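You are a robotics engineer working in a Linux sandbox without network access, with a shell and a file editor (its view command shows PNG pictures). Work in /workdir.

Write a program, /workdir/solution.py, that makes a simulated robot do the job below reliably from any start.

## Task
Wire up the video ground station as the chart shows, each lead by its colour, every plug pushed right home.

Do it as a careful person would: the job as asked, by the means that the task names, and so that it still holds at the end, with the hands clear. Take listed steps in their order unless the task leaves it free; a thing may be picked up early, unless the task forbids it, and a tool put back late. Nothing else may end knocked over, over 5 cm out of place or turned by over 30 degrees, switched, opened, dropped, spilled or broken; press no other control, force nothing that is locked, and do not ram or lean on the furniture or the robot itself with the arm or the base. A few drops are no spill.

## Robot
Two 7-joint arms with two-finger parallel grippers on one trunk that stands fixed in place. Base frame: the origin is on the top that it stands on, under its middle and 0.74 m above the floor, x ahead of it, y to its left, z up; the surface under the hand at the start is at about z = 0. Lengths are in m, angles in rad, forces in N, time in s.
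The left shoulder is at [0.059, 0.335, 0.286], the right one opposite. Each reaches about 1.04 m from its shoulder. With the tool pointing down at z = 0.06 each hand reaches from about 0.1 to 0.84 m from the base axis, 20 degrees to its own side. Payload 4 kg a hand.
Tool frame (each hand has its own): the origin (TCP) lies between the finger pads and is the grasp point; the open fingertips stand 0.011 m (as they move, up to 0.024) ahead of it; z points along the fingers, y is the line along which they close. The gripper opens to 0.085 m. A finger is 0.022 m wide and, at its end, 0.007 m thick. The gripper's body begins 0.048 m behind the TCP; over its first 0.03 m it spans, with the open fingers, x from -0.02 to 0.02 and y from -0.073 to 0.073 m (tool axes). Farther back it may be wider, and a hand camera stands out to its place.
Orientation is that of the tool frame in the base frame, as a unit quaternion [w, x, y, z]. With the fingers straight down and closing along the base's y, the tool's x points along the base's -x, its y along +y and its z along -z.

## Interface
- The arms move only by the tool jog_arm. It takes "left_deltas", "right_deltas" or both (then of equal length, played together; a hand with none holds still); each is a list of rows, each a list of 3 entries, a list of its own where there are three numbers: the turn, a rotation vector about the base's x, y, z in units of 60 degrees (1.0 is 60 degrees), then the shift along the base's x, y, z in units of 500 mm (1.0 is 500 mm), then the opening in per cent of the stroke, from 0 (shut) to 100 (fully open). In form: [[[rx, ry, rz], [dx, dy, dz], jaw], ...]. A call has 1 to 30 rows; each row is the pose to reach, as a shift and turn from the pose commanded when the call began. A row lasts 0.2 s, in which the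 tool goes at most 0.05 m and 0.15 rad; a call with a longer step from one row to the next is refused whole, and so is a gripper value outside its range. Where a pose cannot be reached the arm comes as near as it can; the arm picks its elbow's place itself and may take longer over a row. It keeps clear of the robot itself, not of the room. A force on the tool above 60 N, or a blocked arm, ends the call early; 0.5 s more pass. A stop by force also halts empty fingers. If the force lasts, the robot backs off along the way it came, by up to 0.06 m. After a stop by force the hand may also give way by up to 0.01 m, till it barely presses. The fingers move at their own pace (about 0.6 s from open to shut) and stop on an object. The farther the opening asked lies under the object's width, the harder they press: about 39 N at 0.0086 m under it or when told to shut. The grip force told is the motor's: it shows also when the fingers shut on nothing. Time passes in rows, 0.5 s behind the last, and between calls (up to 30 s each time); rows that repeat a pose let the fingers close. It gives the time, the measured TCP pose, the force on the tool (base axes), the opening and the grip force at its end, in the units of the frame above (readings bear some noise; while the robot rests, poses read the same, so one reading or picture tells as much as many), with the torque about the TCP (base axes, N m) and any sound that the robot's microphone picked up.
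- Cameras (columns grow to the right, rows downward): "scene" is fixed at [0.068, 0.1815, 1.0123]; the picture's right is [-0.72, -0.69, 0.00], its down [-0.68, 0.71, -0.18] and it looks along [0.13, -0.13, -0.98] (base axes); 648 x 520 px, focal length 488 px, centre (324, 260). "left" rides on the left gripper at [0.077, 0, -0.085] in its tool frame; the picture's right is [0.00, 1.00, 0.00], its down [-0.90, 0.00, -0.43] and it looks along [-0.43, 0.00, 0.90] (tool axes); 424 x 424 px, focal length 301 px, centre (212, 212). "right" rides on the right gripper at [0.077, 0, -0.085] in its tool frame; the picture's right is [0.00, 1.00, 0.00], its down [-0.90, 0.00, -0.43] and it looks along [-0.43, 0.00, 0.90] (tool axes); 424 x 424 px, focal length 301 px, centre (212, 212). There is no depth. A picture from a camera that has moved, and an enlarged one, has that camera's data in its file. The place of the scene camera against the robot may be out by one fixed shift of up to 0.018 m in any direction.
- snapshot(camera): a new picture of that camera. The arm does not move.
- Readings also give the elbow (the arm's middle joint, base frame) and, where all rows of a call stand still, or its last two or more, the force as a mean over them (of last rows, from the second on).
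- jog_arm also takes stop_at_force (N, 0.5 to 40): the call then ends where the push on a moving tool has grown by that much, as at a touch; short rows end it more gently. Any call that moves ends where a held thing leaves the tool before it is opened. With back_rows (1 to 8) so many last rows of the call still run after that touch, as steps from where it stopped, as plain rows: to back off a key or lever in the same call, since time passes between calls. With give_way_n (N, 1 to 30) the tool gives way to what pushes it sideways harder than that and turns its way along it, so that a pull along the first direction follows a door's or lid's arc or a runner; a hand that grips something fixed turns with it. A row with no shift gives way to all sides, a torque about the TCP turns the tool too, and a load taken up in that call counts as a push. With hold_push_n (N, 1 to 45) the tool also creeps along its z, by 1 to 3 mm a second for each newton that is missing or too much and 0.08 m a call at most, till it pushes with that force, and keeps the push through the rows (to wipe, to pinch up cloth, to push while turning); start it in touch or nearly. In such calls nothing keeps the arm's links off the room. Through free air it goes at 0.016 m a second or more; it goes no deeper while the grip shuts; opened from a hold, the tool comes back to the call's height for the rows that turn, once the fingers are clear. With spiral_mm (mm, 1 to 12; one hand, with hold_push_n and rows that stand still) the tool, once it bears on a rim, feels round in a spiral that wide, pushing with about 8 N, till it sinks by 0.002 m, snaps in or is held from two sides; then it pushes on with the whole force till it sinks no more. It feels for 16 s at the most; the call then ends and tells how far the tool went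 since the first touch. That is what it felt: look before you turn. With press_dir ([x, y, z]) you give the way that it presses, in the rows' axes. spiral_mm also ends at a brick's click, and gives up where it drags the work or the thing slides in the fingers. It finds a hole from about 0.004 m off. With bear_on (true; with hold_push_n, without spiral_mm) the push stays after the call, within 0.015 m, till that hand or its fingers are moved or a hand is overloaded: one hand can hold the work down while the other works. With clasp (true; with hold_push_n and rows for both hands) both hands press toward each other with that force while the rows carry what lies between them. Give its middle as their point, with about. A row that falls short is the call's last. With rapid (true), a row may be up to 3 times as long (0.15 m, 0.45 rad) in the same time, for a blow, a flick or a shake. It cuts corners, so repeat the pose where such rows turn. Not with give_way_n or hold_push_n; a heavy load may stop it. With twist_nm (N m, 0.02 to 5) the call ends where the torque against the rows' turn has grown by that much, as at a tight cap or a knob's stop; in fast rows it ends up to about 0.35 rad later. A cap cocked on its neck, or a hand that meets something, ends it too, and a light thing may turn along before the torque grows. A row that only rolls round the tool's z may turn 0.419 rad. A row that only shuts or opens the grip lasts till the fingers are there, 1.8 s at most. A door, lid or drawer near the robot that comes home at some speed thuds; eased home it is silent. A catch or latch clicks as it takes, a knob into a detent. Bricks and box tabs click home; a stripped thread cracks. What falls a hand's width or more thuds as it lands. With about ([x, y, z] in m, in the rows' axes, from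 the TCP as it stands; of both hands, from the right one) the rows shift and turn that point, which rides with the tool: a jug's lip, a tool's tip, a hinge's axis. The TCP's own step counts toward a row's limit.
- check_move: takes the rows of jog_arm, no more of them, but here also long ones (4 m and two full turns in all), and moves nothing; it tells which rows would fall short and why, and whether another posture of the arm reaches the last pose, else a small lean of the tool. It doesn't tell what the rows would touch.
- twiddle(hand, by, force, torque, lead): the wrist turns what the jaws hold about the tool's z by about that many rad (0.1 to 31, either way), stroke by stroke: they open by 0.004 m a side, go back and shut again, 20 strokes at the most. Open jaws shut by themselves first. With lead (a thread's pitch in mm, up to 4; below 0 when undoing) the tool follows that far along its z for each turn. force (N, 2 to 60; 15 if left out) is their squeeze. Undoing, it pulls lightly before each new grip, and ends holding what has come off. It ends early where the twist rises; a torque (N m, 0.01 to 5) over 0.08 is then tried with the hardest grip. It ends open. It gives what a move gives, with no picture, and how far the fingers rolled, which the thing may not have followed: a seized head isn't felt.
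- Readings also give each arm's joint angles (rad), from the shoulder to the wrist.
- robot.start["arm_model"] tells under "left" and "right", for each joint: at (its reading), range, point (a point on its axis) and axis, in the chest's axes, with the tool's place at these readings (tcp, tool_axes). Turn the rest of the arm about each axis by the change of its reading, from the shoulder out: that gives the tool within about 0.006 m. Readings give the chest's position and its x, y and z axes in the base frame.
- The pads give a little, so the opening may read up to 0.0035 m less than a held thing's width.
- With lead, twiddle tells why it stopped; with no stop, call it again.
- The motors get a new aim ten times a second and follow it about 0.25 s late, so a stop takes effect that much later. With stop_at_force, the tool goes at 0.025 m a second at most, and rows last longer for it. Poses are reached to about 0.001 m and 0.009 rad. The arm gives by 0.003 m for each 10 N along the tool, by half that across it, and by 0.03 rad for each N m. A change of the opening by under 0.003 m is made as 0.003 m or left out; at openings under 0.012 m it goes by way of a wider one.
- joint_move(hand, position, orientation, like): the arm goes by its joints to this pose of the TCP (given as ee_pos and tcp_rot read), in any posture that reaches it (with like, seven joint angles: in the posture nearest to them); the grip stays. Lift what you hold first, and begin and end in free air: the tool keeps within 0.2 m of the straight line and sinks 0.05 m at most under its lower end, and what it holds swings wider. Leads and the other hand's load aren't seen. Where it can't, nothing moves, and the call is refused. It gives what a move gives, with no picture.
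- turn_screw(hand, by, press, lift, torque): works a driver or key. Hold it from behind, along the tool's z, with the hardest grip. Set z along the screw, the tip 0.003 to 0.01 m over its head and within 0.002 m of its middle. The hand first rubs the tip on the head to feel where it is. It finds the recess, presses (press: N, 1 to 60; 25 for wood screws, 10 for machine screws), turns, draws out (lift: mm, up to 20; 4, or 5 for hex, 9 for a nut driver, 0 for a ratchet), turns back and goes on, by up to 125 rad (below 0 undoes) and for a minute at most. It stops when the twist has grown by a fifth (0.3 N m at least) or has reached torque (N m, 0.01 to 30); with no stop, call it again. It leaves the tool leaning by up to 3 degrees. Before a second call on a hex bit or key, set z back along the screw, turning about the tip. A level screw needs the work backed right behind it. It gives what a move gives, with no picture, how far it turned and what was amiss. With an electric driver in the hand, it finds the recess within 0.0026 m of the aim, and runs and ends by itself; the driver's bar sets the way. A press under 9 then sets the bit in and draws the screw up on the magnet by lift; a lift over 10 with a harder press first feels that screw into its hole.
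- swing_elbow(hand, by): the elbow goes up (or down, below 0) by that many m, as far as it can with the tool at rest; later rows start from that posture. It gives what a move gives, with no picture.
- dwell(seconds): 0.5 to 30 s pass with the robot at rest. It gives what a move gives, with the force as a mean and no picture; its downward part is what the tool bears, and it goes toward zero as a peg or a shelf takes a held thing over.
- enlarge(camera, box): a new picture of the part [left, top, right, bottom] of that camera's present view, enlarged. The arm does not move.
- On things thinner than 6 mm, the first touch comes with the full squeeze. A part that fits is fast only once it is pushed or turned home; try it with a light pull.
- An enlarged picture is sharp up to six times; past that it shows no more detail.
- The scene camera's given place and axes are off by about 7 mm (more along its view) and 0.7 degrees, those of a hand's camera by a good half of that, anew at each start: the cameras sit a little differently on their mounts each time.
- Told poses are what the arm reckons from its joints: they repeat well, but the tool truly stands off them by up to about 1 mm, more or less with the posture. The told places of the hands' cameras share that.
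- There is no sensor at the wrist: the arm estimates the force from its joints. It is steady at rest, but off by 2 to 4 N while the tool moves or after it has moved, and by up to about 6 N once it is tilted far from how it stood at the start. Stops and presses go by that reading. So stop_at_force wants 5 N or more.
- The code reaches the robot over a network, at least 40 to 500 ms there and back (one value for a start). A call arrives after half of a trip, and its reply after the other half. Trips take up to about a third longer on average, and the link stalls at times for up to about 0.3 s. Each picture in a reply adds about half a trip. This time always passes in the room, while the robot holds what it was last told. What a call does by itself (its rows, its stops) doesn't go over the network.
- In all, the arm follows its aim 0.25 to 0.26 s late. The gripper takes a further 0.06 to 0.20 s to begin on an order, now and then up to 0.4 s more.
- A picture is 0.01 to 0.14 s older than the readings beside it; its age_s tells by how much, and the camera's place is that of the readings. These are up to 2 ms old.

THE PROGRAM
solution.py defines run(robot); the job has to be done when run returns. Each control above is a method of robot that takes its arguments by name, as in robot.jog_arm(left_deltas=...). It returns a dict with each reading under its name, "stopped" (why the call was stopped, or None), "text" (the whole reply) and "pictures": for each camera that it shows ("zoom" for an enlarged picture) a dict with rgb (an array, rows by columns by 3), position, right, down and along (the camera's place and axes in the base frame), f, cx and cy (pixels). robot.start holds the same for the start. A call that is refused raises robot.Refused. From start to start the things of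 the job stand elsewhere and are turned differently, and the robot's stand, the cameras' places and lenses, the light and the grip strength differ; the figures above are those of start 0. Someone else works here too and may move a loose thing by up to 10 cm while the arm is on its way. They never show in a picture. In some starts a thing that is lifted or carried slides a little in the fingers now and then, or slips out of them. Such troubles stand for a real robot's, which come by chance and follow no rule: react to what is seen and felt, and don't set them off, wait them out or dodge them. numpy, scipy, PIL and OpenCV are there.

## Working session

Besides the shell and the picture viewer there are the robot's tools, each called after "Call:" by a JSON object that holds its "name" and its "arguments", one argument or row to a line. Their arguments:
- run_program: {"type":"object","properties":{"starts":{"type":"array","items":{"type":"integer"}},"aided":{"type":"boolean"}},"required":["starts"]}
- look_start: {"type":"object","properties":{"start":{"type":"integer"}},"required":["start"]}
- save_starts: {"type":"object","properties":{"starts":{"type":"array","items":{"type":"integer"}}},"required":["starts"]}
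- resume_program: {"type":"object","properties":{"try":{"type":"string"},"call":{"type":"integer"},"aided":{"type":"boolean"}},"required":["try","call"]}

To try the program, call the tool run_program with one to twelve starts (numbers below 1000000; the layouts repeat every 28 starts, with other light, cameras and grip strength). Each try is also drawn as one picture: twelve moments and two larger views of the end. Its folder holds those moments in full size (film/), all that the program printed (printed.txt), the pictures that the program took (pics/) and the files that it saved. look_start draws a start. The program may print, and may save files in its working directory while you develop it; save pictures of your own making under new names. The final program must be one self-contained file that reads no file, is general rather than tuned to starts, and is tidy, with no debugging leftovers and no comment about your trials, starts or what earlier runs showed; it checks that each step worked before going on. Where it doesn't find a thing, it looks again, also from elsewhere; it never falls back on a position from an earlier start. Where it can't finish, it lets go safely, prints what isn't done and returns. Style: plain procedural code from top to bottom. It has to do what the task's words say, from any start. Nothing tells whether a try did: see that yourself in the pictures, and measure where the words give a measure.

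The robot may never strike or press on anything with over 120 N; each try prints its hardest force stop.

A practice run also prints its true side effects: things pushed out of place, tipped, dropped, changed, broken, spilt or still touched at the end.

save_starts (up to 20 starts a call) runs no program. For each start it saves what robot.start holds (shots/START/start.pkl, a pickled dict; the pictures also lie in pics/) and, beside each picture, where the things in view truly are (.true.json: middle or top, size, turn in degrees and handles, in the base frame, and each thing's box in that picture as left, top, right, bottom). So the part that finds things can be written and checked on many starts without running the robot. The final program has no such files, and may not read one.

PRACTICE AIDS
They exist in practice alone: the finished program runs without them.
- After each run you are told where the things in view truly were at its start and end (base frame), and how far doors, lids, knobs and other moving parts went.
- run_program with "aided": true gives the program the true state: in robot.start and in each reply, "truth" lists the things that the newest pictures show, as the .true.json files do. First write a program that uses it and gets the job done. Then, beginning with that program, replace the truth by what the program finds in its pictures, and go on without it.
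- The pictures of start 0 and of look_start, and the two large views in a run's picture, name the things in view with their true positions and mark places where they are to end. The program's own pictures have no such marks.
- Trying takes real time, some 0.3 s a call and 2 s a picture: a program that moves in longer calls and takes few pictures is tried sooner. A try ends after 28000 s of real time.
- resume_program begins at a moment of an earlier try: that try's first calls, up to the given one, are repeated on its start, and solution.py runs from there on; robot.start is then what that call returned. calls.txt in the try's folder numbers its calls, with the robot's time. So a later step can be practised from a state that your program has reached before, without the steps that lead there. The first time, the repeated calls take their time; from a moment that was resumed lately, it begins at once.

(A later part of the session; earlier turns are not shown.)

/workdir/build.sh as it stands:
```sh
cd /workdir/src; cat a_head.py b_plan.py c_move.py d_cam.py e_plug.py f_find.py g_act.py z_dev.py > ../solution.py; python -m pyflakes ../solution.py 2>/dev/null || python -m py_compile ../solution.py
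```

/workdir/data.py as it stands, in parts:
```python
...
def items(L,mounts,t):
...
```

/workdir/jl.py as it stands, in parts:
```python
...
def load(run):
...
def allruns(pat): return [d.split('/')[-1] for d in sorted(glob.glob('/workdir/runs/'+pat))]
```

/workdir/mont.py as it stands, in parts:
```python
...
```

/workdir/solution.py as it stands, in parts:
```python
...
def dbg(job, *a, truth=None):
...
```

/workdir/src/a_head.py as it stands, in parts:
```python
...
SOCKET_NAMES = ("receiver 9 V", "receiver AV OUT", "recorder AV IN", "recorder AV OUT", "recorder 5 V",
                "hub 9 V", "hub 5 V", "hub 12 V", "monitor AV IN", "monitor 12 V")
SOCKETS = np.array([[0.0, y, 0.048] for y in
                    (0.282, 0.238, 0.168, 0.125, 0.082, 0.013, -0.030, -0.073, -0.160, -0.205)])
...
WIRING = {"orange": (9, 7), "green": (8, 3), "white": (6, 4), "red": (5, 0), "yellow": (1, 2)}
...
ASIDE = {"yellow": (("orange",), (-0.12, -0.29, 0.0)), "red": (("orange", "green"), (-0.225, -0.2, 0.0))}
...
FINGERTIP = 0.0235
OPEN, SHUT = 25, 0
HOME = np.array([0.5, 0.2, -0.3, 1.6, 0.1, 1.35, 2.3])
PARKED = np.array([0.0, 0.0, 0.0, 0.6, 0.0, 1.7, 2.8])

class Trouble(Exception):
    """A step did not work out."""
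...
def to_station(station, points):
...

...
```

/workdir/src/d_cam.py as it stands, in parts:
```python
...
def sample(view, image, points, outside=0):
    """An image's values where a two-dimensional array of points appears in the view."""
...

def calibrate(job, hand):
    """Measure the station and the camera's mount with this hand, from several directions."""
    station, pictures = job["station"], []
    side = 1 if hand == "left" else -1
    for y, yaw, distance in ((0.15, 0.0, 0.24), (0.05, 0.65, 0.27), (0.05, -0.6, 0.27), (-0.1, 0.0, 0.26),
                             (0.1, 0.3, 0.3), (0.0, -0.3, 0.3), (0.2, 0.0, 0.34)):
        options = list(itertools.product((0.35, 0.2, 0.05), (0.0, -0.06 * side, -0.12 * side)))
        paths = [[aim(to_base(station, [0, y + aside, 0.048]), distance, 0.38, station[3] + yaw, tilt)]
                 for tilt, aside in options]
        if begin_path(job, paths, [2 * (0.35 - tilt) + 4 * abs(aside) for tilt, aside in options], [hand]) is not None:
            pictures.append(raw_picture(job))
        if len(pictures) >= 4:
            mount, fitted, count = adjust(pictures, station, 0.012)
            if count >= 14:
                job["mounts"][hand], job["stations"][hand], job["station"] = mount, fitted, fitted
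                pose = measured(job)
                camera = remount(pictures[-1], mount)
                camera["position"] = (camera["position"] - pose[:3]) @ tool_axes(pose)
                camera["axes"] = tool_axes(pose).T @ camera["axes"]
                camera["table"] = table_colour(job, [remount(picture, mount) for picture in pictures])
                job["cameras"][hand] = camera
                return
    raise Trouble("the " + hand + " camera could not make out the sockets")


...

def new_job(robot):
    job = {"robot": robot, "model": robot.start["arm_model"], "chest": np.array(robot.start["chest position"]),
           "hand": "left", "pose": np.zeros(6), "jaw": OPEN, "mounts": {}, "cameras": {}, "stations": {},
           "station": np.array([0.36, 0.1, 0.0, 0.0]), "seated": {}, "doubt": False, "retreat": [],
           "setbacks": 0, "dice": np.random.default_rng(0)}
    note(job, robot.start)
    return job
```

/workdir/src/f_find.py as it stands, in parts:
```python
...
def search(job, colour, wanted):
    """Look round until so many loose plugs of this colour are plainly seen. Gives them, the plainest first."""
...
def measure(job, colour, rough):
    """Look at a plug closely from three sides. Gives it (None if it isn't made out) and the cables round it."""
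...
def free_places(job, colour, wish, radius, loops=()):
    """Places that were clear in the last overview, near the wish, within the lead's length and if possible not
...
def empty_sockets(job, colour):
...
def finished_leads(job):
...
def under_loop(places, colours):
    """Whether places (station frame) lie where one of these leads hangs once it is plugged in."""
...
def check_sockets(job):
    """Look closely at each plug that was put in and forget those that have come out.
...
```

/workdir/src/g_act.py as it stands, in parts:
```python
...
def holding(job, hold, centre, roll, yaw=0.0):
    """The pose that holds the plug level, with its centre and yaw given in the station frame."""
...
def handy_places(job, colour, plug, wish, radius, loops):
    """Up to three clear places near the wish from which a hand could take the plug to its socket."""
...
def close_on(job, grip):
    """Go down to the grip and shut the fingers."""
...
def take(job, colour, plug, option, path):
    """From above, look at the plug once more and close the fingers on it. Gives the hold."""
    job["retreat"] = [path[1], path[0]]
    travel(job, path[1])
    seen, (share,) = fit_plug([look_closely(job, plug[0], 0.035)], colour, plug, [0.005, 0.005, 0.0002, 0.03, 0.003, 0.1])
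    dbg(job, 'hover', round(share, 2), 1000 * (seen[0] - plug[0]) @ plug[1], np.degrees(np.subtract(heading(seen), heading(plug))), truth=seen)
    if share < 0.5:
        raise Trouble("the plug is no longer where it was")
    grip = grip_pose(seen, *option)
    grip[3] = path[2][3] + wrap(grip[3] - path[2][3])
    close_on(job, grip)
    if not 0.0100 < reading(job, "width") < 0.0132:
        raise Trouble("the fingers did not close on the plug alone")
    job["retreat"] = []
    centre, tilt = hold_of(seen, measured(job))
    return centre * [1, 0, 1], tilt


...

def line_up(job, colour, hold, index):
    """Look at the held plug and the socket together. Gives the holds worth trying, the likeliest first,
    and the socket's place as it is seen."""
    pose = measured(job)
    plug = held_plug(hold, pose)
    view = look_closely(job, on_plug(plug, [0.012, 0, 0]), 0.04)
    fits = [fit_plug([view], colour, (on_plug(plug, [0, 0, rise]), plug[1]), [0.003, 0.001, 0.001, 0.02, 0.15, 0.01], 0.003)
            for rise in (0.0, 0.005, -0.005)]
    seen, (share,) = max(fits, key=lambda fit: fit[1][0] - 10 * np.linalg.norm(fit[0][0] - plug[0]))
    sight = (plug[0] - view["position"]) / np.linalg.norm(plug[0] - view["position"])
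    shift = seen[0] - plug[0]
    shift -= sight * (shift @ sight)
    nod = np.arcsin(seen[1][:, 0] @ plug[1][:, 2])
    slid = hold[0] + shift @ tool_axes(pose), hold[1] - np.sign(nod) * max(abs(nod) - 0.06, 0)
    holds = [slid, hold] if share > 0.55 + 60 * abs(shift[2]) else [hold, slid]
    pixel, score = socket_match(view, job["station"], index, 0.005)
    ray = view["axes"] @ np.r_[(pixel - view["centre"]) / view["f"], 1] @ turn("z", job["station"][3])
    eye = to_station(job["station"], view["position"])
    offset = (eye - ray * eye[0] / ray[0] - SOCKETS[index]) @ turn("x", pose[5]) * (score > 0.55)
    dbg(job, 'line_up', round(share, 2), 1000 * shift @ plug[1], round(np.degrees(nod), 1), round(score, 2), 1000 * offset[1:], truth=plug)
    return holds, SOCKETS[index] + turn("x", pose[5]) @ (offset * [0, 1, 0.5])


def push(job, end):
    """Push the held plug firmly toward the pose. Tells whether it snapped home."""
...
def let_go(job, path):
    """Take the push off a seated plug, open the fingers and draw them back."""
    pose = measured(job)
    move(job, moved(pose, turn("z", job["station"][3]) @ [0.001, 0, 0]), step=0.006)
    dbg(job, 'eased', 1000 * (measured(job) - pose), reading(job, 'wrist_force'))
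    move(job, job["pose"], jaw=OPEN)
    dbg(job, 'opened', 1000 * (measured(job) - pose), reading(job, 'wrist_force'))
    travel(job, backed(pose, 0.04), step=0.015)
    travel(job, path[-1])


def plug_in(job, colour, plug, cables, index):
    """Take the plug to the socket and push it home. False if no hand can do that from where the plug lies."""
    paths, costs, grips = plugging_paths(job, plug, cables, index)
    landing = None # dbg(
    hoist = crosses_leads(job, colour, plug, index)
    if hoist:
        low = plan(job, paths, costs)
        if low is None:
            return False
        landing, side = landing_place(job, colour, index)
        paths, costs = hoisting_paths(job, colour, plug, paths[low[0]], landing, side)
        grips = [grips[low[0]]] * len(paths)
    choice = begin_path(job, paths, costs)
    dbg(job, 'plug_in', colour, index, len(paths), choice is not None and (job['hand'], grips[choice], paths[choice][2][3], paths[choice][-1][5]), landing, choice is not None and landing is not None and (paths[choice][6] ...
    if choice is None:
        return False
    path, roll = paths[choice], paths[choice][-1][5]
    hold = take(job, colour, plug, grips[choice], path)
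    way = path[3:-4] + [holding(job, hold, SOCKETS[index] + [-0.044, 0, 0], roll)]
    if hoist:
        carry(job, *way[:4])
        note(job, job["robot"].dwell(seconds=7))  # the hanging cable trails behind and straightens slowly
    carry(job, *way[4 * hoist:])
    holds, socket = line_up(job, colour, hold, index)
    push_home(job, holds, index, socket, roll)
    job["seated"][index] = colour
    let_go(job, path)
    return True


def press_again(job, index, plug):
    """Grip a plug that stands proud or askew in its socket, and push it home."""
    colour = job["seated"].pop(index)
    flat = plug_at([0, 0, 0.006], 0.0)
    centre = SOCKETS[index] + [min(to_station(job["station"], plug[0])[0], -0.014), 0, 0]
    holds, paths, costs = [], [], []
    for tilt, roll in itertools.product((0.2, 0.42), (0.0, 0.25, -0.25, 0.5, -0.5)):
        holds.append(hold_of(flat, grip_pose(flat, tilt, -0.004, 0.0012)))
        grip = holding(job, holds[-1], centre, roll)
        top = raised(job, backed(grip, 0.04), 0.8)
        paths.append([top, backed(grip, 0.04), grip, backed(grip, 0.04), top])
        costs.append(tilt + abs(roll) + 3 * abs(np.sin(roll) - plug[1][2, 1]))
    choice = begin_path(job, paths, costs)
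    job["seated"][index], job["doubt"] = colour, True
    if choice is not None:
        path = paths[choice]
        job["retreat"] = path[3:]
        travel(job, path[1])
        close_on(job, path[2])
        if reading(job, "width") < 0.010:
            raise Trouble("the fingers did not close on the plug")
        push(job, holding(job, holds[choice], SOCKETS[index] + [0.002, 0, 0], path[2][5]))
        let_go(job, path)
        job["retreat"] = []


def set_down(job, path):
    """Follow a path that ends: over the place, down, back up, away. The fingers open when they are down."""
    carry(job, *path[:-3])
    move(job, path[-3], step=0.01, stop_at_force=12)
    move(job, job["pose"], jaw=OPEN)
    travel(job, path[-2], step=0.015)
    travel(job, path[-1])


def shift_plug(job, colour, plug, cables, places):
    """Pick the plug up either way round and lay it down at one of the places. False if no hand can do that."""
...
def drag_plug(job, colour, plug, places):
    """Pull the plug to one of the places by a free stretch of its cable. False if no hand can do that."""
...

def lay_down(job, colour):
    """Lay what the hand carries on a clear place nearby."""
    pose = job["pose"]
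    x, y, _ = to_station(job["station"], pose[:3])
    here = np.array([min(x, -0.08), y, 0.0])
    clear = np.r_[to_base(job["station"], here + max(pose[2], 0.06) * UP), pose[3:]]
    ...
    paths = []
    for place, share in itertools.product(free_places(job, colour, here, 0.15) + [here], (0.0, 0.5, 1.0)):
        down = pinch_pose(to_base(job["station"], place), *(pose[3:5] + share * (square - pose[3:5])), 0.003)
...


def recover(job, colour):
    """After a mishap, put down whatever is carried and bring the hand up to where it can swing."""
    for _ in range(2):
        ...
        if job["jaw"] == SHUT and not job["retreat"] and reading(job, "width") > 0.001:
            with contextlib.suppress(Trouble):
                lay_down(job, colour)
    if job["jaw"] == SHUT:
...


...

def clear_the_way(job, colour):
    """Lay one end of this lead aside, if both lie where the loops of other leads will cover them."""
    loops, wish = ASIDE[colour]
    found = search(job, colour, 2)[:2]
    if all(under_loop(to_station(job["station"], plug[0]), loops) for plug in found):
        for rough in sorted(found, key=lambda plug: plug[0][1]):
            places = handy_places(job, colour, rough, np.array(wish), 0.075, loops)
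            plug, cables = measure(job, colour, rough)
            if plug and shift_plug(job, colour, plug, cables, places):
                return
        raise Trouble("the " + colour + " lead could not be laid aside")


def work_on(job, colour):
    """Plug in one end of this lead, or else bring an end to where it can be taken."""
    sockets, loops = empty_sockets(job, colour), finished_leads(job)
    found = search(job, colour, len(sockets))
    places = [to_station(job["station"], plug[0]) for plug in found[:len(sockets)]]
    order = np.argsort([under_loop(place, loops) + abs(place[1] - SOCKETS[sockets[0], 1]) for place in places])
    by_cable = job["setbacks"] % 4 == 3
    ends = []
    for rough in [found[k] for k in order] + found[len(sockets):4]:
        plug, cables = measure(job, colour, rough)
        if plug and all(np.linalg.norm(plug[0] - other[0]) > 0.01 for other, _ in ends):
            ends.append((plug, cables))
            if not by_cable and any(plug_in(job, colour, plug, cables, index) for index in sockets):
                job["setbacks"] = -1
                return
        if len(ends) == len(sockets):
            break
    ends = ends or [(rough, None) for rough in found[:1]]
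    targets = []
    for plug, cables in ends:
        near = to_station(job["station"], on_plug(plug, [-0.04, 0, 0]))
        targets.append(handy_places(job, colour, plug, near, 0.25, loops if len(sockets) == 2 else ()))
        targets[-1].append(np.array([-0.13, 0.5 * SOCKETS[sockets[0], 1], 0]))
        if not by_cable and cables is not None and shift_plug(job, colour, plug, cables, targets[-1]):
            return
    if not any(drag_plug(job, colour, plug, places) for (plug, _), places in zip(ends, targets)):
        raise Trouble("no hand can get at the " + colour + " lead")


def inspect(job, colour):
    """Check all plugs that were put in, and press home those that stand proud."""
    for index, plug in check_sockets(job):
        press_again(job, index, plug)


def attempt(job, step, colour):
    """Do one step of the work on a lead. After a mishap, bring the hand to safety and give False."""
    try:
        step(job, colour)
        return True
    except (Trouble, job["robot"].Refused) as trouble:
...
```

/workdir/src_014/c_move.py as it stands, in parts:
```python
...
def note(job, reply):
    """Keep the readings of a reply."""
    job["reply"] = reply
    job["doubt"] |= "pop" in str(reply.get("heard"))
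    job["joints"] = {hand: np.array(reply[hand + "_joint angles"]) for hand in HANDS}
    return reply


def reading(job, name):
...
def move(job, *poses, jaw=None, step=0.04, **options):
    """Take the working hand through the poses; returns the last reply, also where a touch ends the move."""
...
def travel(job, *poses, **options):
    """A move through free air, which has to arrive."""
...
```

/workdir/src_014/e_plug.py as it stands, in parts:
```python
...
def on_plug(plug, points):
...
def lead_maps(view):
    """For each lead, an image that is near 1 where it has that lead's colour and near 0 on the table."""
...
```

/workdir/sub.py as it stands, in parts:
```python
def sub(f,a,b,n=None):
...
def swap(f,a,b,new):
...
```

```bash
cd /workdir && cat src/f_find.py; cat sub.py ev.sh sh.sh vw.py
```

```text
# ---------------------------------------------------------------- finding plugs

def overlook(job, x, y):
    """Bring a camera high above this place in front of the station. False if no hand gets there."""
    options = list(itertools.product((0.0, 0.4, -0.4), (0.0, -0.2), (0.0, 0.2, -0.2)))
    paths = [[aim(to_base(job["station"], [x, y, 0]), 0.39, 0.13, *angles)] for angles in options]
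    return begin_path(job, paths, np.abs(options) @ [0.4, 1, 1]) is not None


def survey(job, place):
    """A view from high above the place (station frame), or from as near to it as a hand gets."""
    if not any(overlook(job, min(place[0], -0.06), place[1] * share) for share in (1.0, 0.8, 0.55, 0.3)):
        raise Trouble("no hand gets a view of the table")
    job["overview"] = look(job)
    return job["overview"]


def search(job, colour, wanted):
    """Look round until so many loose plugs of this colour are plainly seen. Gives them, the plainest first."""
    found = []
    for x, y in SURVEY_PLACES:
        if not overlook(job, x, y):
            continue
        view = look(job)
        if (x, y) == SURVEY_PLACES[0]:
            job["overview"] = view
        found = sorted(found + spot_plugs(job, view, colour, view["position"] + [0.06, 0, 0], 0.27), key=lambda entry: -entry[0])
        found = [(score, plug) for k, (score, plug) in enumerate(found)
                 if all(np.linalg.norm(plug[0] - other[0]) > 0.012 for _, other in found[:k])]
        dbg(job, 'search', colour, (x, y), [(round(s, 2), to_station(job['station'], p[0])[:2], round(heading(p)[0], 2)) for s, p in found[:4]])
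        if sum(score > 0.8 for score, _ in found) >= wanted:
            break
    return [plug for _, plug in found]


def measure(job, colour, rough):
    """Look at a plug closely from three sides. Gives it (None if it isn't made out) and the cables round it."""
    options = list(itertools.product((0.0, 0.4, -0.4), (0.0, -0.2, -0.4, 0.2), (0.0, 0.25, -0.25, 0.5, -0.5)))
    paths = [[moved(aim(rough[0], 0.33, 0.17, *angles), turn("z", angles[0]) @ offset)
              for offset in ([0.04, 0.09, 0], [-0.07, 0, 0], [0.04, -0.09, 0])] for angles in options]
    index = begin_path(job, paths, np.abs(options) @ [0.4, 1, 1])
    if index is None:
        return None, None
    views = [look_closely(job, rough[0], 0.05)]
    for pose in paths[index][1:]:
        travel(job, pose)
        views.append(look_closely(job, rough[0], 0.05))
    guesses = [plug for _, plug in spot_plugs(job, views[1], colour, rough[0], 0.05)[:2]] + [rough]
    best, best_share = None, 0.0
    for guess, flip, rise in itertools.product(guesses, (0, np.pi), (0, 0.008)):
        guess = plug_at(guess[0] + rise * UP, heading(guess)[0] + flip)
        plug, shares = fit_plug(views, colour, guess, [0.01, 0.01, 0.006, 0.15, 0.15, 0.3])
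        share = np.mean(shares) - np.linalg.norm(plug[0] - rough[0]) * 3
        if share > best_share:
            best, best_share = plug, share
    dbg(job, 'measure', colour, job['hand'], round(best_share, 2), best and (best[0], np.degrees(heading(best))), truth=best)
    return (best, stray_cables(views, colour, best)) if best_share > 0.6 else (None, None)


def stray_cables(views, colour, plug):
    """Points round the plug where all views agree that a lead is, the plug itself left out."""
    x, y, z = np.meshgrid(np.arange(-0.046, 0.046, 0.002), np.arange(-0.025, 0.026, 0.002), np.arange(0.001, 0.056, 0.002))
    points = plug[0] * [1, 1, 0] + np.stack([x, y, z], -1).reshape(len(x), -1, 3) @ turn("z", heading(plug)[0]).T
    covered, coloured = [], []
    for view in views:
        mask = np.zeros(view["rgb"].shape[:2], np.uint8)
        for part in plug_shape():
            cv2.fillConvexPoly(mask, cv2.convexHull(project(view, on_plug(plug, part)).astype(np.int32)), 1)
        covered.append(sample(view, cv2.dilate(mask, np.ones((9, 9), np.uint8)), points) > 0)
        coloured.append({name: sample(view, image, points) > 0.5 for name, image in lead_maps(view).items()})
    covered, below = np.array(covered), points[..., 2] < plug[0][2] + 0.005
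    taken = np.zeros(points.shape[:2], bool)
    for name in WIRING:
        seen = np.array([maps[name] for maps in coloured])
        if name == colour:
            taken |= (seen | covered).all(0) & (covered.sum(0) <= 1)
        else:
            taken |= (seen | covered & below).all(0) & seen.any(0)
    return points[taken]


def clutter(cables, pose):
    """How many of the points lie in the fingers' way to this pose, or between them."""
    local = (cables - pose[:3]) @ tool_axes(pose)
    return int(((np.abs(local[:, :2]) < [0.013, 0.0182]).all(1) & (local[:, 2] < FINGERTIP - 0.001)).sum())


def trace_cable(view, colour, plug):
    """Follow the cable from a plug's tail; gives (point, direction, length so far) along it."""
    image = cv2.GaussianBlur(lead_maps(view)[colour], (0, 0), 1.0)
    point, yaw = np.r_[on_plug(plug, [-0.022, 0, 0])[:2], 0.002], heading(plug)[0] + np.pi
    found, gap = [], 0
    for k in range(1, 45):
        yaws = yaw + np.linspace(-0.5, 0.5, 21)
        ways = np.column_stack([np.cos(yaws), np.sin(yaws), 0 * yaws])
        scores = sample(view, image, point + ways[:, None] * np.arange(0.003, 0.0125, 0.001)[:, None]).mean(1)
        best = (scores - 0.15 * np.abs(yaws - yaw)).argmax()
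        point, yaw = point + 0.005 * ways[best], yaws[best]
        gap = 0 if scores[best] > 0.25 else gap + 1
        if gap > 5:
            break
        if not gap:
            found.append((point, yaw, 0.022 + 0.005 * k))
    return found


def free_places(job, colour, wish, radius, loops=()):
    """Places that were clear in the last overview, near the wish, within the lead's length and if possible not
    under the loops of the given leads. They are in the station frame, the best first."""
    places = grid(np.array([-0.29, -0.35, 0.002]), np.array([0.003, 0, 0]), np.array([0, 0.003, 0]), 85, 220)
    view = job["overview"]
    taken = sample(view, np.max(list(lead_maps(view).values()), 0), to_base(job["station"], places), 1) > 0.4
    room = 0.003 * cv2.distanceTransform((~taken).astype(np.uint8), cv2.DIST_L2, 3)
    distance = np.linalg.norm((places - wish)[..., :2], axis=2)
    merit = np.minimum(room, 0.04) - 0.1 * distance - 0.03 * under_loop(places, loops)
    merit[(distance > radius) | (np.abs(places[..., 0] + 0.16) > 0.08) | (np.abs(places[..., 1] + 0.025) > 0.285)] = -1
    for index in job["seated"].keys() & WIRING[colour]:
        merit[np.linalg.norm(places - SOCKETS[index], axis=2) > CABLE_LENGTHS[colour] - 0.06] = -1
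    found = []
    while merit.max() > -1 and len(found) < 16:
        found.append(places[np.unravel_index(merit.argmax(), merit.shape)] * [1, 1, 0])
        merit[np.linalg.norm(places - found[-1], axis=2) < 0.03] = -1
    return found


def empty_sockets(job, colour):
    return [index for index in WIRING[colour] if index not in job["seated"]]


def finished_leads(job):
    return [colour for colour in WIRING if not empty_sockets(job, colour)]


def under_loop(places, colours):
    """Whether places (station frame) lie where one of these leads hangs once it is plugged in."""
    under = np.zeros(places.shape[:-1], bool)
    for colour in colours:
        span = SOCKETS[list(WIRING[colour]), 1]
        under |= (places[..., 0] > -0.2) & (np.abs(places[..., 1] - span.mean()) < np.ptp(span) / 2 + 0.04)
    return under


def check_sockets(job):
    """Look closely at each plug that was put in and forget those that have come out.
    Gives (socket, plug) for those that stand proud or askew."""
    faults = []
    for group in ((0, 1, 2), (3, 4, 5, 6), (7, 8, 9)):
        filled = [index for index in group if index in job["seated"]]
        y = SOCKETS[list(group), 1].mean()
        if filled and not any(overlook(job, -0.1, y * share) for share in (1.0, 0.7, 0.3)):
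            raise Trouble("no hand gets a view of the sockets")
        for index in filled:
            home = plug_at(to_base(job["station"], SOCKETS[index] - [0.014, 0, 0]), job["station"][3])
            view = look_closely(job, home[0], 0.035)
            plug, (share,) = max((fit_plug([view], job["seated"][index], (on_plug(home, [out, 0, 0]), home[1]),
                                           [0.004, 0.002, 0.0003, 0.3, 0.02, 0.15]) for out in (0.0, -0.006)),
                                 key=lambda fit: fit[1][0])
            out, skew = (home[0] - plug[0]) @ home[1][:, 0], wrap(heading(plug)[0] - job["station"][3])
            dbg(job, 'check', index, round(share, 2), round(1000 * out, 1), round(np.degrees(skew), 1), truth=plug)
            top = on_plug(plug, grid(np.array([-0.011, -0.003, 0.006]), np.array([0.002, 0, 0]), np.array([0, 0.002, 0]), 12, 4))
            if share < 0.5 or sample(view, lead_maps(view)[job["seated"][index]], top).mean() < 0.6:
                del job["seated"][index]
            elif out > 0.003 or abs(skew) > 0.1:
                faults.append((index, plug))
    job["doubt"] = False
    return faults


def sub(f,a,b,n=None):
    f='/workdir/src/'+f; s=open(f).read(); assert a in s,(f,a)
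    assert n or s.count(a)==1,(f,a,s.count(a)); open(f,'w').write(s.replace(a,b))
def swap(f,a,b,new):
    s=open('/workdir/src/'+f).read(); i=s.index(a); j=s.index(b,i+1); open('/workdir/src/'+f,'w').write(s[:i]+new+s[j:])
for r in runs/$1; do echo "== $(basename $r)"; grep -h -E "#|TROUBLE|\] drag|\] shift${2:+|$2}" $r/dbg.txt | grep -v -E ' 0 False( None False)?$' | sed -E 's/[][(),]//g; s/\x27//g; s/ +/ /g; s/([0-9]\.[0-9]{3})[0-9]+/\1/g; s/ None False//; s/plug_in/in/; s/TROUBLE/T/' | cut -c1-${3:-80}; done
grep -v -e clutter -e '] down' -e eased -e opened -e '] hover' -e '] shut 0.012 ' -e 'fell short' runs/$1/dbg.txt | sed -E 's/\(([0-9.]+), \(\[ *([^]]*)\]\), ([-0-9.]+)\)/\1@\2/g; s/  +/ /g; s/([0-9]\.[0-9]{3})[0-9]+/\1/g' | awk '/search/{print substr($0,1,100);next}{print substr($0,1,170)}'
import sys,pickle,cv2,numpy as np
from mont import mont
def pics(run,ns):
    L=pickle.load(open(f'/workdir/runs/{run}/log.pkl','rb')); out=[]
    for n in ns:
        k=n
        while not L[k][2].get('pictures'): k-=1
        im=cv2.imdecode(list(L[k][2]['pictures'].values())[0]['rgb'],1)[::-1,::-1,::-1].copy()
        cv2.putText(im,f'{run[4:]}:{k}',(4,18),0,0.6,(255,255,255),1); out.append(im)
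    return out
if __name__=='__main__':
    ims=[]
    for a in sys.argv[3:]:
        run,ns=a.split(':'); ims+=pics(run,[int(x) for x in ns.split(',')])
    mont(ims,'/workdir/v/a.png',int(sys.argv[1]),float(sys.argv[2]))
```

```bash
cd /workdir && ls runs | grep 017 && bash ev.sh '017_*74*' && bash sh.sh $(ls runs | grep '017.*75') | head -40; cat stg.py; python stg.py '017_*'
```

```text
017_start59
017_start61
017_start64
017_start66
017_start71
017_start72
017_start73
017_start74
017_start75
017_start77
017_start79
017_start95
== 017_start74
51 shift red 3 264 left 0.3 0.0 0.001 0.0 -0.216 -0.155
182 T white the hand fell short of its goal
309 drag red 4 398 left -0.198 0.042 -0.749 0. -0.26 -0.172 0.727
[27] search yellow (-0.12, 0.03) []
[29] search yellow (-0.09, 0.3) []
[32] search yellow (-0.11, -0.24) [0.99@-0.052, -0.263, 0.96@-0.069, -0.311, 0.59@-0.081, -0.26 , 0.
[35] search red (-0.12, 0.03) [0.98@-0.051, -0.145, 0.96@-0.057, -0.094, 0.52@-0.079, -0.145, 0.5@-0
[43] measure red left 0.94 (([ 0.338, -0.146, 0.008]), ([ 8.217, -0.348])) ERR [ 0.1 -1.8 2.3] yaw 0.2 pitch -0.3 (tilt 90)
[46] shift red 3 288 ('left', (0.3, 0.0, 0.001, 0.0), ([-0.21 , -0.132]))
[53] shut 0.011 [ 0.298 0.295 -0.297 -5.158 -0.085 -0.408] [3. 0.2 1.8]
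[60] search orange (-0.12, 0.03) [1.0@-0.043, 0.046, 0.78@-0.063, 0.001, 0.57@-0.07 , 0.048]
[62] search orange (-0.09, 0.3) [1.0@-0.043, 0.046, 0.78@-0.063, 0.001, 0.57@-0.07 , 0.048]
[65] search orange (-0.11, -0.24) [1.0@-0.043, 0.046, 0.78@-0.063, 0.001, 0.57@-0.07 , 0.048, 0.46@-
[68] search orange (-0.01, 0.36) [1.0@-0.043, 0.046, 0.78@-0.063, 0.001, 0.57@-0.07 , 0.048, 0.46@-0
[70] search orange (-0.22, 0.2) [1.0@-0.043, 0.046, 0.78@-0.063, 0.001, 0.57@-0.07 , 0.048, 0.46@-0.
[72] search orange (-0.22, -0.15) [1.0@-0.043, 0.046, 0.78@-0.063, 0.001, 0.57@-0.07 , 0.048, 0.46@-
[78] measure orange left 0.98 (([ 0.327, -0. , 0.006]), ([-18.509, -0.465])) ERR [-0. -1.2 0.4] yaw 0.5 pitch -0.5 (tilt 90)
[79] plug_in orange 9 40 ('left', (0.42, -0.004, 0.001), -0.323, 0.0) None False
[84] shut 0.011 [0.095 0.438 0.741 3.714 0.509 1.201] [2.9 1.5 2.3]
[86] line_up 0.91 [ 0.162 -0.971 0.229] 2.0 0.78 [-0. 0.003] ERR [ 0.1 -0.2 0.1] yaw 0.7 pitch 0.1 (tilt 91)
[88] push 15.2 snap [-16.4 7.3 5.9] 0.011
[94] search orange (-0.12, 0.03) [0.6@-0.079, 0.003]
[96] search orange (-0.09, 0.3) [0.6@-0.079, 0.003]
[99] search orange (-0.11, -0.24) [0.6@-0.079, 0.003, 0.53@-0.091, -0.01 ]
[102] search orange (-0.01, 0.36) [0.6@-0.079, 0.003, 0.53@-0.091, -0.01 ]
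[104] search orange (-0.22, 0.2) [0.6@-0.079, 0.003, 0.53@-0.091, -0.01 ]
[107] search orange (-0.22, -0.15) [0.6@-0.079, 0.003, 0.53@-0.091, -0.01 , 0.47@-0.148, -0.172, 0.4
[113] measure orange left 0.94 (([ 0.309, -0. , 0.005]), ([48.938, -0.763])) ERR [-0.8 -1.1 -0.9] yaw -0.1 pitch -0.8 (tilt 90)
[114] plug_in orange 7 40 ('left', (0.2, -0.004, 0.001), 0.854, 0.0) None False
[119] shut 0.011 [ 0.327 -0.368 -0.032 3.608 -1.04 0.87 ] [ 1.6 -0.3 2.8]
[121] line_up 0.95 [ 0.252 -0.815 0.248] 3.2 0.78 [0.316 0. ] ERR [ 0.3 0.3 -1.4] yaw 0.2 pitch 0.1 (tilt 91)
[123] push 14.3 snap [-20.1 6.1 5.3] 0.011
[129] search green (-0.12, 0.03) [0.99@-0.17 , 0.128, 0.99@-0.136, 0.194, 0.6@-0.199, 0.123, 0.59@-0
[135] measure green left 0.97 (([0.22 , 0.126, 0.007]), ([11.726, -0.202])) ERR [-0.1 -1.4 0.6] yaw -0.3 pitch -0.2 (tilt 90)
[139] plug_in green 8 40 ('right', (0.42, -0.004, 0.001), 0.204, -0.5) None False
[144] shut 0.011 [-0.141 0.201 0.83 4.222 2.743 -3.307] [1.2 1.4 1.9]
[146] line_up 0.72 [-0.007 -0.812 -0.055] 0.5 0.9 [-0.674 -0.043] ERR [-0.5 -0.6 -0.4] yaw -1.1 pitch -0.2 (tilt 90)
[149] push 15.5 snap [-0.5 2.8 -0.9] 0.011
[155] search green (-0.12, 0.03) [0.99@-0.136, 0.181, 0.63@-0.139, 0.152, 0.57@-0.049, -0.179, 0.54@
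[161] measure green right 0.93 (([0.252, 0.179, 0.006]), ([79.124, 0.288])) ERR [-0. 1.1 -0.1] yaw 0.1 pitch 0.3 (tilt 90)
[162] plug_in green 3 40 ('right', (0.2, -0.004, 0.001), 1.380, 0.0) None False
[168] shut 0.011 [-0.756 0.181 0.453 -0.227 -0.048 -0.016] [0.4 0.2 1.1]
[170] line_up 0.76 [ 0.324 -0.274 0.355] -2.1 0.96 [ 0.299 -0.008] ERR [-0.2 -0.1 -0.9] yaw 0.0 pitch 0.0 (tilt 89)
from jl import *
import re
for run in allruns(sys.argv[1]):
    L,J=load(run); st=[j for j in J if j[1]=='shift'][0][2]['station']
    for col in ('red',):
        j=[j for j in J if j[1]=='shift' and col in j[-1] and 'False' not in j[-1]][0]
        p=np.array([float(x) for x in re.findall(r'-?\d\.\d*',j[-1].split('([')[-1])]); o=[]; last=p
        end=[k[0] for k in J if k[0]>j[0] and k[1] in('plug_in','shift') and ' '+col in k[-1]][0]
        for n in range(j[0]+8,end):
            T=[to_station(st,t['centre'])[:2] for t in L[n][2].get('truth') or [] if col in t['name'] and 'plug' in t['name']] if L[n][2].get('pictures') else []
            if T:
                q=min(T,key=lambda t:np.linalg.norm(t-last))
                if 0.006<np.linalg.norm(q-last)<0.07: o.append('%d:(%d,%d)'%(n,*(1000*q))); last=q
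        print(run[4:],st[:2].round(2),(1000*p).round(),*o,'|',' '.join('%s%d'%(k[-1].split()[2][0],k[0]) for k in J if k[1]=='plug_in' and k[0]<=end and 'False None' not in k[-1]))
start59 [0.44 0.05] [-227. -164.] | o66 o93 g118 g142 w176 w203 r248
start61 [ 0.39 -0.  ] [-224. -200.] | o63 o87 g116 g139 w172 w201 r241
start64 [0.44 0.05] [-224. -200.] 55:(-221,-163) | o62 o86 g111 g134 w170 w198 r245
start66 [0.39 0.  ] [-221. -143.] 73:(-214,-148) | o65 o89 g115 g140 w209 w235 r266
start71 [0.39 0.  ] [-224. -200.] 55:(-215,-202) 79:(-213,-214) | o63 o86 g108 g131 w160 w187 r221
start72 [ 0.44 -0.  ] [-225. -199.] | o70 o95 g118 g143 w180 w206 r245
start73 [0.39 0.  ] [-224. -206.] | o61 o109 g132 g154 w219 w245 r289
start74 [ 0.39 -0.  ] [-216. -155.] 65:(-204,-157) 81:(-211,-174) | o72 o96 g122 g145 w174 w198 w229 r259
start75 [ 0.39 -0.  ] [-210. -132.] 60:(-193,-111) 86:(-174,-115) 121:(-155,-112) | o79 o114 g139 g162 w191 w219 r264
start77 [ 0.39 -0.  ] [-230. -209.] | o64 o90 g117 g140 w167 w195 r236
start79 [0.44 0.05] [-224. -197.] | o61 o84 g110 g135 w168 w196 r244
start95 [ 0.44 -0.  ] [-242. -229.] 62:(-231,-236) | o70 o92 g118 g143 w172 w200 r239
```

```bash
cd /workdir && python vw.py 3 1.0 017_start75:35,60,94,129,255,300 && bash sh.sh 017_start74 | sed -n '/^\[17[0-9]\]/,/^\[20[0-9]\]/p' | head -20
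```

```text
[171] measure white right 0.97 (([0.357, 0.346, 0.007]), ([-5.859, -0.049])) ERR [-1.1 0. 0.8] yaw 0.1 pitch -0.0 (tilt 90)
[174] plug_in white 6 600 ('right', (0.42, -0.004, 0.001), -0.102, 0.0) [-0.116 0.049 0. ] (([ 0.383, -0.014, 0.175, -0.002]), 0.138)
[189] search white (-0.12, 0.03) [0.99@-0.09 , 0.281, 0.98@-0.081, 0.164, 0.55@-0.111, 0.263, 0.51@-
[195] measure white right 0.97 (([0.298, 0.279, 0.005]), ([30.735, -0.359])) ERR [-0.5 0.6 -0.6] yaw 0.7 pitch -0.4 (tilt 90)
[198] plug_in white 6 600 ('right', (0.2, -0.004, 0.001), 0.536, 0.0) [-0.116 0.049 0. ] (([0.388, 0.489, 0.119, 0.154]), 0.139)
[211] line_up 0.73 [ 0.125 -0.907 0.134] -0.2 0.74 [-0.285 -0.297] ERR [-0.5 -0.1 -0.5] yaw 0.4 pitch -0.1 (tilt 91)
[213] push 14.8 snap [-30.1 -4.3 7.3] 0.012
[219] search white (-0.12, 0.03) [0.97@-0.108, 0.03 , 0.5@-0.099, -0.019, 0.48@-0.051, -0.034, 0.47@
[225] measure white right 0.98 (([0.282, 0.03 , 0.006]), ([98.813, -2.431])) ERR [-0.2 0.9 -1.5] yaw -0.2 pitch -2.4 (tilt 88)
[229] plug_in white 4 40 ('left', (0.2, -0.004, 0.001), 1.724, 0.0) None False
[236] line_up 0.71 [ 0.676 -1.123 0.816] 2.0 0.78 [-0.007 -0.3 ] ERR [-0.2 -0.4 -1.1] yaw -0.1 pitch 0.1 (tilt 93)
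[238] push 14.9 snap [-28.2 -1.7 7.4] 0.012
[244] search red (-0.12, 0.03) [0.99@-0.212, -0.175, 0.67@-0.08 , -0.076, 0.54@-0.134, -0.076, 0.47@
[246] search red (-0.09, 0.3) [0.99@-0.212, -0.175, 0.67@-0.08 , -0.076, 0.54@-0.134, -0.076, 0.47@-
[249] search red (-0.11, -0.24) [0.99@-0.081, -0.076, 0.99@-0.212, -0.175, 0.62@-0.107, -0.076, 0.55
[255] measure red left 0.95 (([ 0.178, -0.178, 0.005]), ([-59.348, 1.835])) ERR [ 1.6 -0.6 -1.1] yaw 179.7 pitch 1.8 (tilt 90)
[259] plug_in red 5 600 ('left', (0.2, -0.004, 0.001), -1.035, 0.0) [-0.116 0.202 0. ] (([0.467, 0.175, 0.336, 0.345]), 1.887)
[270] line_up 0.88 [-0.059 -1.018 -0.056] 1.0 0.77 [0.009 0.3 ] ERR [ 3. 0.2 -2.3] yaw 179.9 pitch 0.0 (tilt 88)
[273] push 12.8 snap [-26.3 4.2 4. ] 0.012
[279] search red (-0.12, 0.03) [0.57@-0.162, -0.038, 0.53@-0.048, 0.007, 0.53@-0.187, 0.161, 0.51@-0
```

View /workdir/v/a.png

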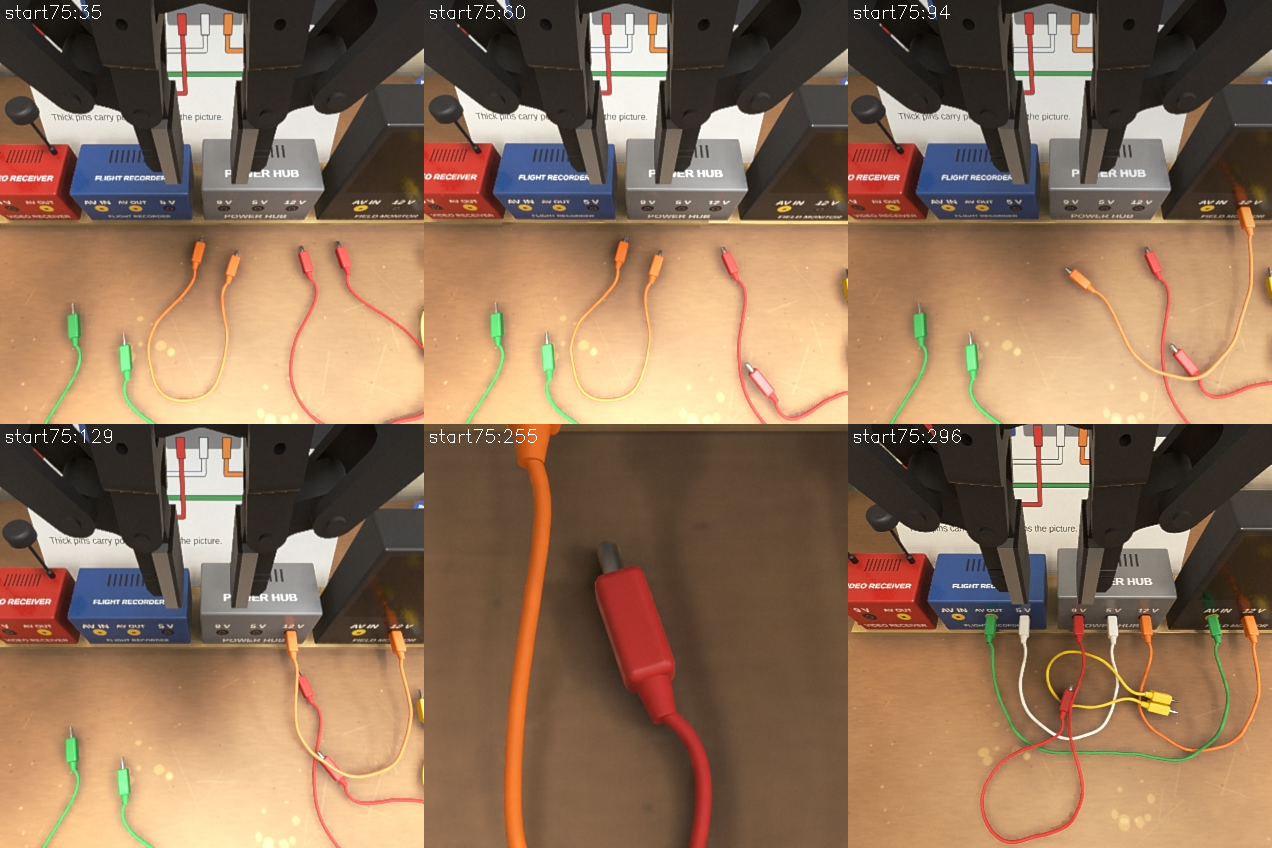

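```bash
cd /workdir && cat jl.py | head -20; cat > snd.py <<'E'
from jl import *
import collections
for run in allruns(sys.argv[1]):
    L=pickle.load(open(f'/workdir/runs/{run}/log.pkl','rb'))
    c=collections.Counter(); by=collections.Counter()
    for name,kw,rep in L:
        h=rep.get('heard')
        if h:
            c['snap']+=str(h).count('snap'); c['pop']+=str(h).count('pop'); by[(name,str(h))]+=1
    if c['snap']!=10 or c['pop'] or len(by)>1: print(run,dict(c),dict(by))
print(sorted(k for k in L[30][2] if 'left' not in k and 'right' not in k), [ (n,sorted(k for k in r if 'left' not in k and 'right' not in k)) for n,k,r in L if n=='snapshot'][0])
E
python snd.py '01[357]_*' 2>&1 | cut -c1-330
```

```text
from sim0 import *
from mont import *
import glob,sim0
def load(run):
    L=pickle.load(open(f'/workdir/runs/{run}/log.pkl','rb')); J=pickle.load(open(f'/workdir/runs/{run}/jobs.pkl','rb'))
    T=open(f'/workdir/runs/{run}/dbg.txt').read().split('\n'); T=[t for t in T if t.startswith('[')]
    return L,[j+(t,) for j,t in zip(J,T)]
def view_at(L,n,j,tables,back=0):
    while not L[n][2].get('pictures') or back>0:
        back-=bool(L[n][2].get('pictures')); n-=1
    p=dict(list(L[n][2]['pictures'].values())[0]); p['rgb']=cv2.imdecode(p['rgb'],1)
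    return dict(remount(p,j['mounts'][j['hand']]),table=tables[j['hand']],truth=L[n][2].get('truth'))
def tplug(t):
    a=turn('z',np.radians(t['yaw']+90))@turn('y',-np.radians(t['tilt']-90)); p=(np.array(t['centre']),a)
    return on_plug(p,[-0.0025*('video' in t['name']),0,0]),a
def nearest(v,p):
    t=min([t for t in v['truth'] if 'plug' in t['name']],key=lambda t:np.linalg.norm(p[0]-t['centre'])); return t
def draw(v,plug,im=None,c=(255,0,0)):
    im=v['rgb'][:,:,::-1].copy() if im is None else im; P,N,s=outline(v,plug)
    for u in project(v,on_plug(plug,P)): cv2.circle(im,tuple((u*16-8).astype(int)),12,c,-1,cv2.LINE_AA,4)
013_start0 {'snap': 10, 'pop': 1} {('jog_arm', 'snap'): 10, ('jog_arm', 'pop'): 1}
013_start13 {'snap': 10, 'pop': 1} {('jog_arm', 'snap'): 10, ('joint_move', 'pop'): 1}
013_start17 {'snap': 10, 'pop': 1} {('jog_arm', 'snap'): 10, ('jog_arm', 'pop'): 1}
013_start24 {'snap': 9, 'pop': 0} {('jog_arm', 'snap'): 9, ('joint_move', 'thud'): 1}
013_start26 {'snap': 9, 'pop': 1} {('jog_arm', 'snap'): 9, ('jog_arm', 'pop'): 1}
013_start4 {'snap': 10, 'pop': 2} {('jog_arm', 'snap'): 10, ('jog_arm', 'pop, pop'): 1}
013_start7 {'snap': 9, 'pop': 0} {('jog_arm', 'snap'): 9}
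015_start30 {'snap': 11, 'pop': 1} {('jog_arm', 'snap'): 11, ('jog_arm', 'pop'): 1}
015_start32 {'snap': 12, 'pop': 2} {('jog_arm', 'snap'): 12, ('jog_arm', 'pop'): 2}
015_start48 {'snap': 11, 'pop': 1} {('jog_arm', 'snap'): 11, ('jog_arm', 'pop'): 1}
015_start50 {'snap': 11, 'pop': 1} {('jog_arm', 'snap'): 11, ('jog_arm', 'pop'): 1}
017_start75 {'snap': 14, 'pop': 4} {('jog_arm', 'snap'): 14, ('jog_arm', 'pop, pop'): 1, ('jog_arm', 'pop'): 2}
['chest axes', 'chest position', 'pictures', 'stopped', 't', 'text', 'truth'] ('snapshot', ['pictures', 'stopped', 'taken', 'text', 'truth'])
```

```bash
cd /workdir && cp -r src src_017 && cat > ed5.py <<'E'
from sub import *
sub('c_move.py','''    job["doubt"] |= "pop" in str(reply.get("heard"))
''','''    job["pops"] += str(reply.get("heard")).count("pop")
''')
sub('c_move.py','"""Keep the readings of a reply."""','"""Keep the readings of a reply, and count the pops of plugs that come loose."""')
swap('d_cam.py','def new_job','    note(job, robot.start)','''def new_job(robot):
    """All that the program keeps track of."""
    job = {"robot": robot, "model": robot.start["arm_model"], "chest": np.array(robot.start["chest position"]),
           "hand": "left", "pose": np.zeros(6), "jaw": OPEN,  # the working hand and what it was last told
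           "lead": None, "retreat": [],                       # what it took last, and its way back from a grip
           "station": FAR_AHEAD, "stations": {}, "mounts": {}, "cameras": {},
           "seated": {}, "unchecked": set(), "pops": 0,
           "setbacks": 0, "dice": np.random.default_rng(0)}
'''.replace('FAR_AHEAD','np.array([0.36, 0.1, 0.0, 0.0])'))
sub('f_find.py','''    """Look closely at each plug that was put in and forget those that have come out.
    Gives (socket, plug) for those that stand proud or askew."""
    faults = []
''','''    """Look closely at each plug that was put in. Gives (fault, socket, plug), the worst first. The fault is over 1
    if the plug stands proud or askew or is hard to make out, and infinite if it isn't seen at all."""
    findings = []
''')
swap('f_find.py','            if share < 0.5 or sample','    return faults','''            if sample(view, lead_maps(view)[job["seated"][index]], top).mean() < 0.6:
                findings.append((np.inf, index, home))
            else:
                findings.append((max(out / 0.003, abs(skew) / 0.1, (1 - share) / 0.5), index, plug))
''')
sub('f_find.py','    return faults','    return sorted(findings, key=lambda finding: -finding[0])')
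f='g_act.py'
sub(f,'''    job["retreat"] = []
    centre, tilt''','''    job["lead"], job["retreat"] = colour, []
    centre, tilt''')
sub(f,'''    job["retreat"] = []
    set_down(job, path[3:])''','''    job["lead"], job["retreat"] = colour, []
    set_down(job, path[3:])''')
sub(f,'''    job["seated"][index] = colour
    let_go(job, path)''','''    job["seated"][index] = colour
    job["unchecked"].add(index)
    let_go(job, path)''')
swap(f,'    job["seated"][index], job["doubt"] = colour, True','def set_down','''    job["seated"][index] = colour
    if choice is None:
        raise Trouble("no hand gets at the socket " + SOCKET_NAMES[index])
    path = paths[choice]
    job["retreat"] = path[3:]
    travel(job, path[1])
    close_on(job, path[2])
    if reading(job, "width") < 0.010:
        forget_plug(job, index)
        raise Trouble("the plug has left its socket")
    if push(job, holding(job, holds[choice], SOCKETS[index] + [0.002, 0, 0], path[2][5])):
        job["pops"] = max(job["pops"] - 1, 0)
    let_go(job, path)
    job["retreat"] = []


''')
sub(f,'def press_again(job, index, plug):','''def forget_plug(job, index):
    """Count a socket as empty again; that accounts for one pop."""
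    del job["seated"][index]
    job["pops"] = max(job["pops"] - 1, 0)


def press_again(job, index, plug):''')
sub(f,'''    move(job, job["pose"], jaw=OPEN)
    travel(job, path[-2], step=0.015)''','''    pause(job, 3)
    move(job, job["pose"], jaw=OPEN)
    travel(job, path[-2], step=0.015)''')
sub(f,'''        note(job, job["robot"].dwell(seconds=7))  # the hanging cable trails behind and straightens slowly
''','''        pause(job, 7)
''')
sub(f,'''def line_up(''','''def pause(job, seconds):
    """Hold still while the cable, which is slow to follow its plug, comes to rest."""
    note(job, job["robot"].dwell(seconds=seconds))


def line_up(''')
sub(f,'def lay_down(job, colour):','def lay_down(job):')
sub(f,'free_places(job, colour, here, 0.15)','free_places(job, job["lead"], here, 0.15)')
sub(f,'def recover(job, colour):','def recover(job):')
sub(f,'''            with contextlib.suppress(Trouble):
                lay_down(job, colour)''','''            with contextlib.suppress(Trouble, job["robot"].Refused):
                lay_down(job)''')
swap(f,'def clear_the_way','def work_on','''def clear_the_way(job, colour):
    """Lay one end of this lead aside, if both lie where the loops of other leads will cover them."""
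    loops, wish = ASIDE[colour]
    found = search(job, colour, 2)[:2]
    if not all(under_loop(to_station(job["station"], plug[0]), loops) for plug in found):
        return True
    for rough in sorted(found, key=lambda plug: np.linalg.norm(to_station(job["station"], plug[0]) - wish)):
        places = handy_places(job, colour, rough, np.array(wish), 0.075, loops)
        plug, cables = measure(job, colour, rough)
        if plug and shift_plug(job, colour, plug, cables, places):
            break
    return False


''')
s=open('src/'+f).read(); i=s.index('def work_on')
s=s[:i]+'''def work_on(job, colour):
    """Plug in one end of this lead, or else bring an end to where it can be taken. Tells whether one went in."""
    sockets, loops = empty_sockets(job, colour), finished_leads(job)
    found = search(job, colour, len(sockets))
    places = [to_station(job["station"], plug[0]) for plug in found[:len(sockets)]]
    order = np.argsort([under_loop(place, loops) + abs(place[1] - SOCKETS[sockets[0], 1]) for place in places])
    by_cable = job["setbacks"] % 4 == 3
    ends = []
    for rough in [found[k] for k in order] + found[len(sockets):4]:
        plug, cables = measure(job, colour, rough)
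        if plug and all(np.linalg.norm(plug[0] - other[0]) > 0.01 for other, _ in ends):
            ends.append((plug, cables))
            if not by_cable and any(plug_in(job, colour, plug, cables, index) for index in sockets):
                return True
        if len(ends) == len(sockets):
            break
    ends = ends or [(rough, None) for rough in found[:1]]
    targets = []
    for plug, cables in ends:
        near = to_station(job["station"], on_plug(plug, [-0.04, 0, 0]))
        targets.append(handy_places(job, colour, plug, near, 0.25, loops if len(sockets) == 2 else ()))
        targets[-1].append(np.array([-0.13, 0.5 * SOCKETS[sockets[0], 1], 0]))
        if not by_cable and cables is not None and shift_plug(job, colour, plug, cables, targets[-1]):
            return False
    for (plug, _), places in zip(ends, targets):
        if drag_plug(job, colour, plug, places):
            return False
    raise Trouble("no hand can get at the " + colour + " lead")


def inspect(job):
    """Check the plugs that were put in. Press again those that look wrong, and others until each pop that was heard
    is accounted for by a plug that is gone or one that snaps home."""
    job["unchecked"] = set(job["seated"])
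    for fault, index, plug in check_sockets(job):
        if np.isinf(fault) and job["pops"]:
            forget_plug(job, index)
        elif fault > 1 or job["pops"]:
            press_again(job, index, plug)
        else:
            job["unchecked"].remove(index)
    job["pops"] = 0


def attempt(job, step, *details):
    """Do a step and give its result. After a mishap, bring the hand to safety and give False."""
    try:
        return step(job, *details)
    except (Trouble, job["robot"].Refused) as trouble:
        dbg(job, 'TROUBLE', *details, trouble)
        print("Setback:", trouble)
        with contextlib.suppress(job["robot"].Refused):
            recover(job)
        return False


def wire_up(job):
    """Plug in the leads in their order; one that keeps failing is put off until after the others."""
    for colour in ASIDE:
        for setbacks in range(4):
            job["setbacks"] = setbacks
            if attempt(job, clear_the_way, colour):
                break
    job["setbacks"] = 0
    tries = dict.fromkeys(WIRING, 0)
    for _ in range(MOST_STEPS):
        waiting = [colour for colour in WIRING if empty_sockets(job, colour)]
        if job["pops"] or job["unchecked"] and not waiting:
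            attempt(job, inspect)
        elif waiting:
            colour = min(waiting, key=lambda colour: tries[colour] // 8)
            tries[colour] += 1
            job["setbacks"] = 0 if attempt(job, work_on, colour) else job["setbacks"] + 1
        else:
            return


def run(robot):
    job = new_job(robot)
    if attempt(job, set_up) or attempt(job, set_up):
        wire_up(job)
    attempt(job, park)
    for colour, sockets in WIRING.items():
        for index in sockets:
            if index not in job["seated"]:
                print("Not done: the", colour, "lead is not in the socket", SOCKET_NAMES[index])
            elif index in job["unchecked"]:
                print("Not sure: the", colour, "plug may not be right home in the socket", SOCKET_NAMES[index])
'''
open('src/'+f,'w').write(s)
sub(f,'''both lie where the loops of other leads will cover them."""''','''both lie where the loops of other leads will cover them.
    Tells whether an end was seen to lie clear."""''')
sub('d_cam.py','''        calibrate(job, hand)

''','''        calibrate(job, hand)
    return True

''')
sub('a_head.py','OPEN, SHUT = 25, 0\n','OPEN, SHUT = 25, 0\nMOST_STEPS = 80\n')
E
python ed5.py && bash build.sh && grep -n '"doubt"' solution.py; cat > final.sh <<'E'
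cd /workdir/src; cat a_head.py b_plan.py c_move.py d_cam.py e_plug.py f_find.py g_act.py | grep -v 'dbg(' > ../final.py; cd ..; python -m pyflakes final.py 2>/dev/null || python -m py_compile final.py; awk 'length>120{print FILENAME": "FNR": "length}' final.py; wc -l final.py
E
bash final.sh; python -m pyflakes --version
```

```text
final.py: 279: 121
final.py: 449: 121
final.py: 563: 131
final.py: 597: 121
final.py: 676: 130
final.py: 679: 124
final.py: 708: 129
final.py: 741: 123
final.py: 838: 129
final.py: 905: 121
final.py: 907: 122
final.py: 911: 128
final.py: 981: 122
final.py: 1009: 124
final.py: 1145: 122
final.py: 1148: 123
1334 final.py
python3.13: No module named pyflakes
```

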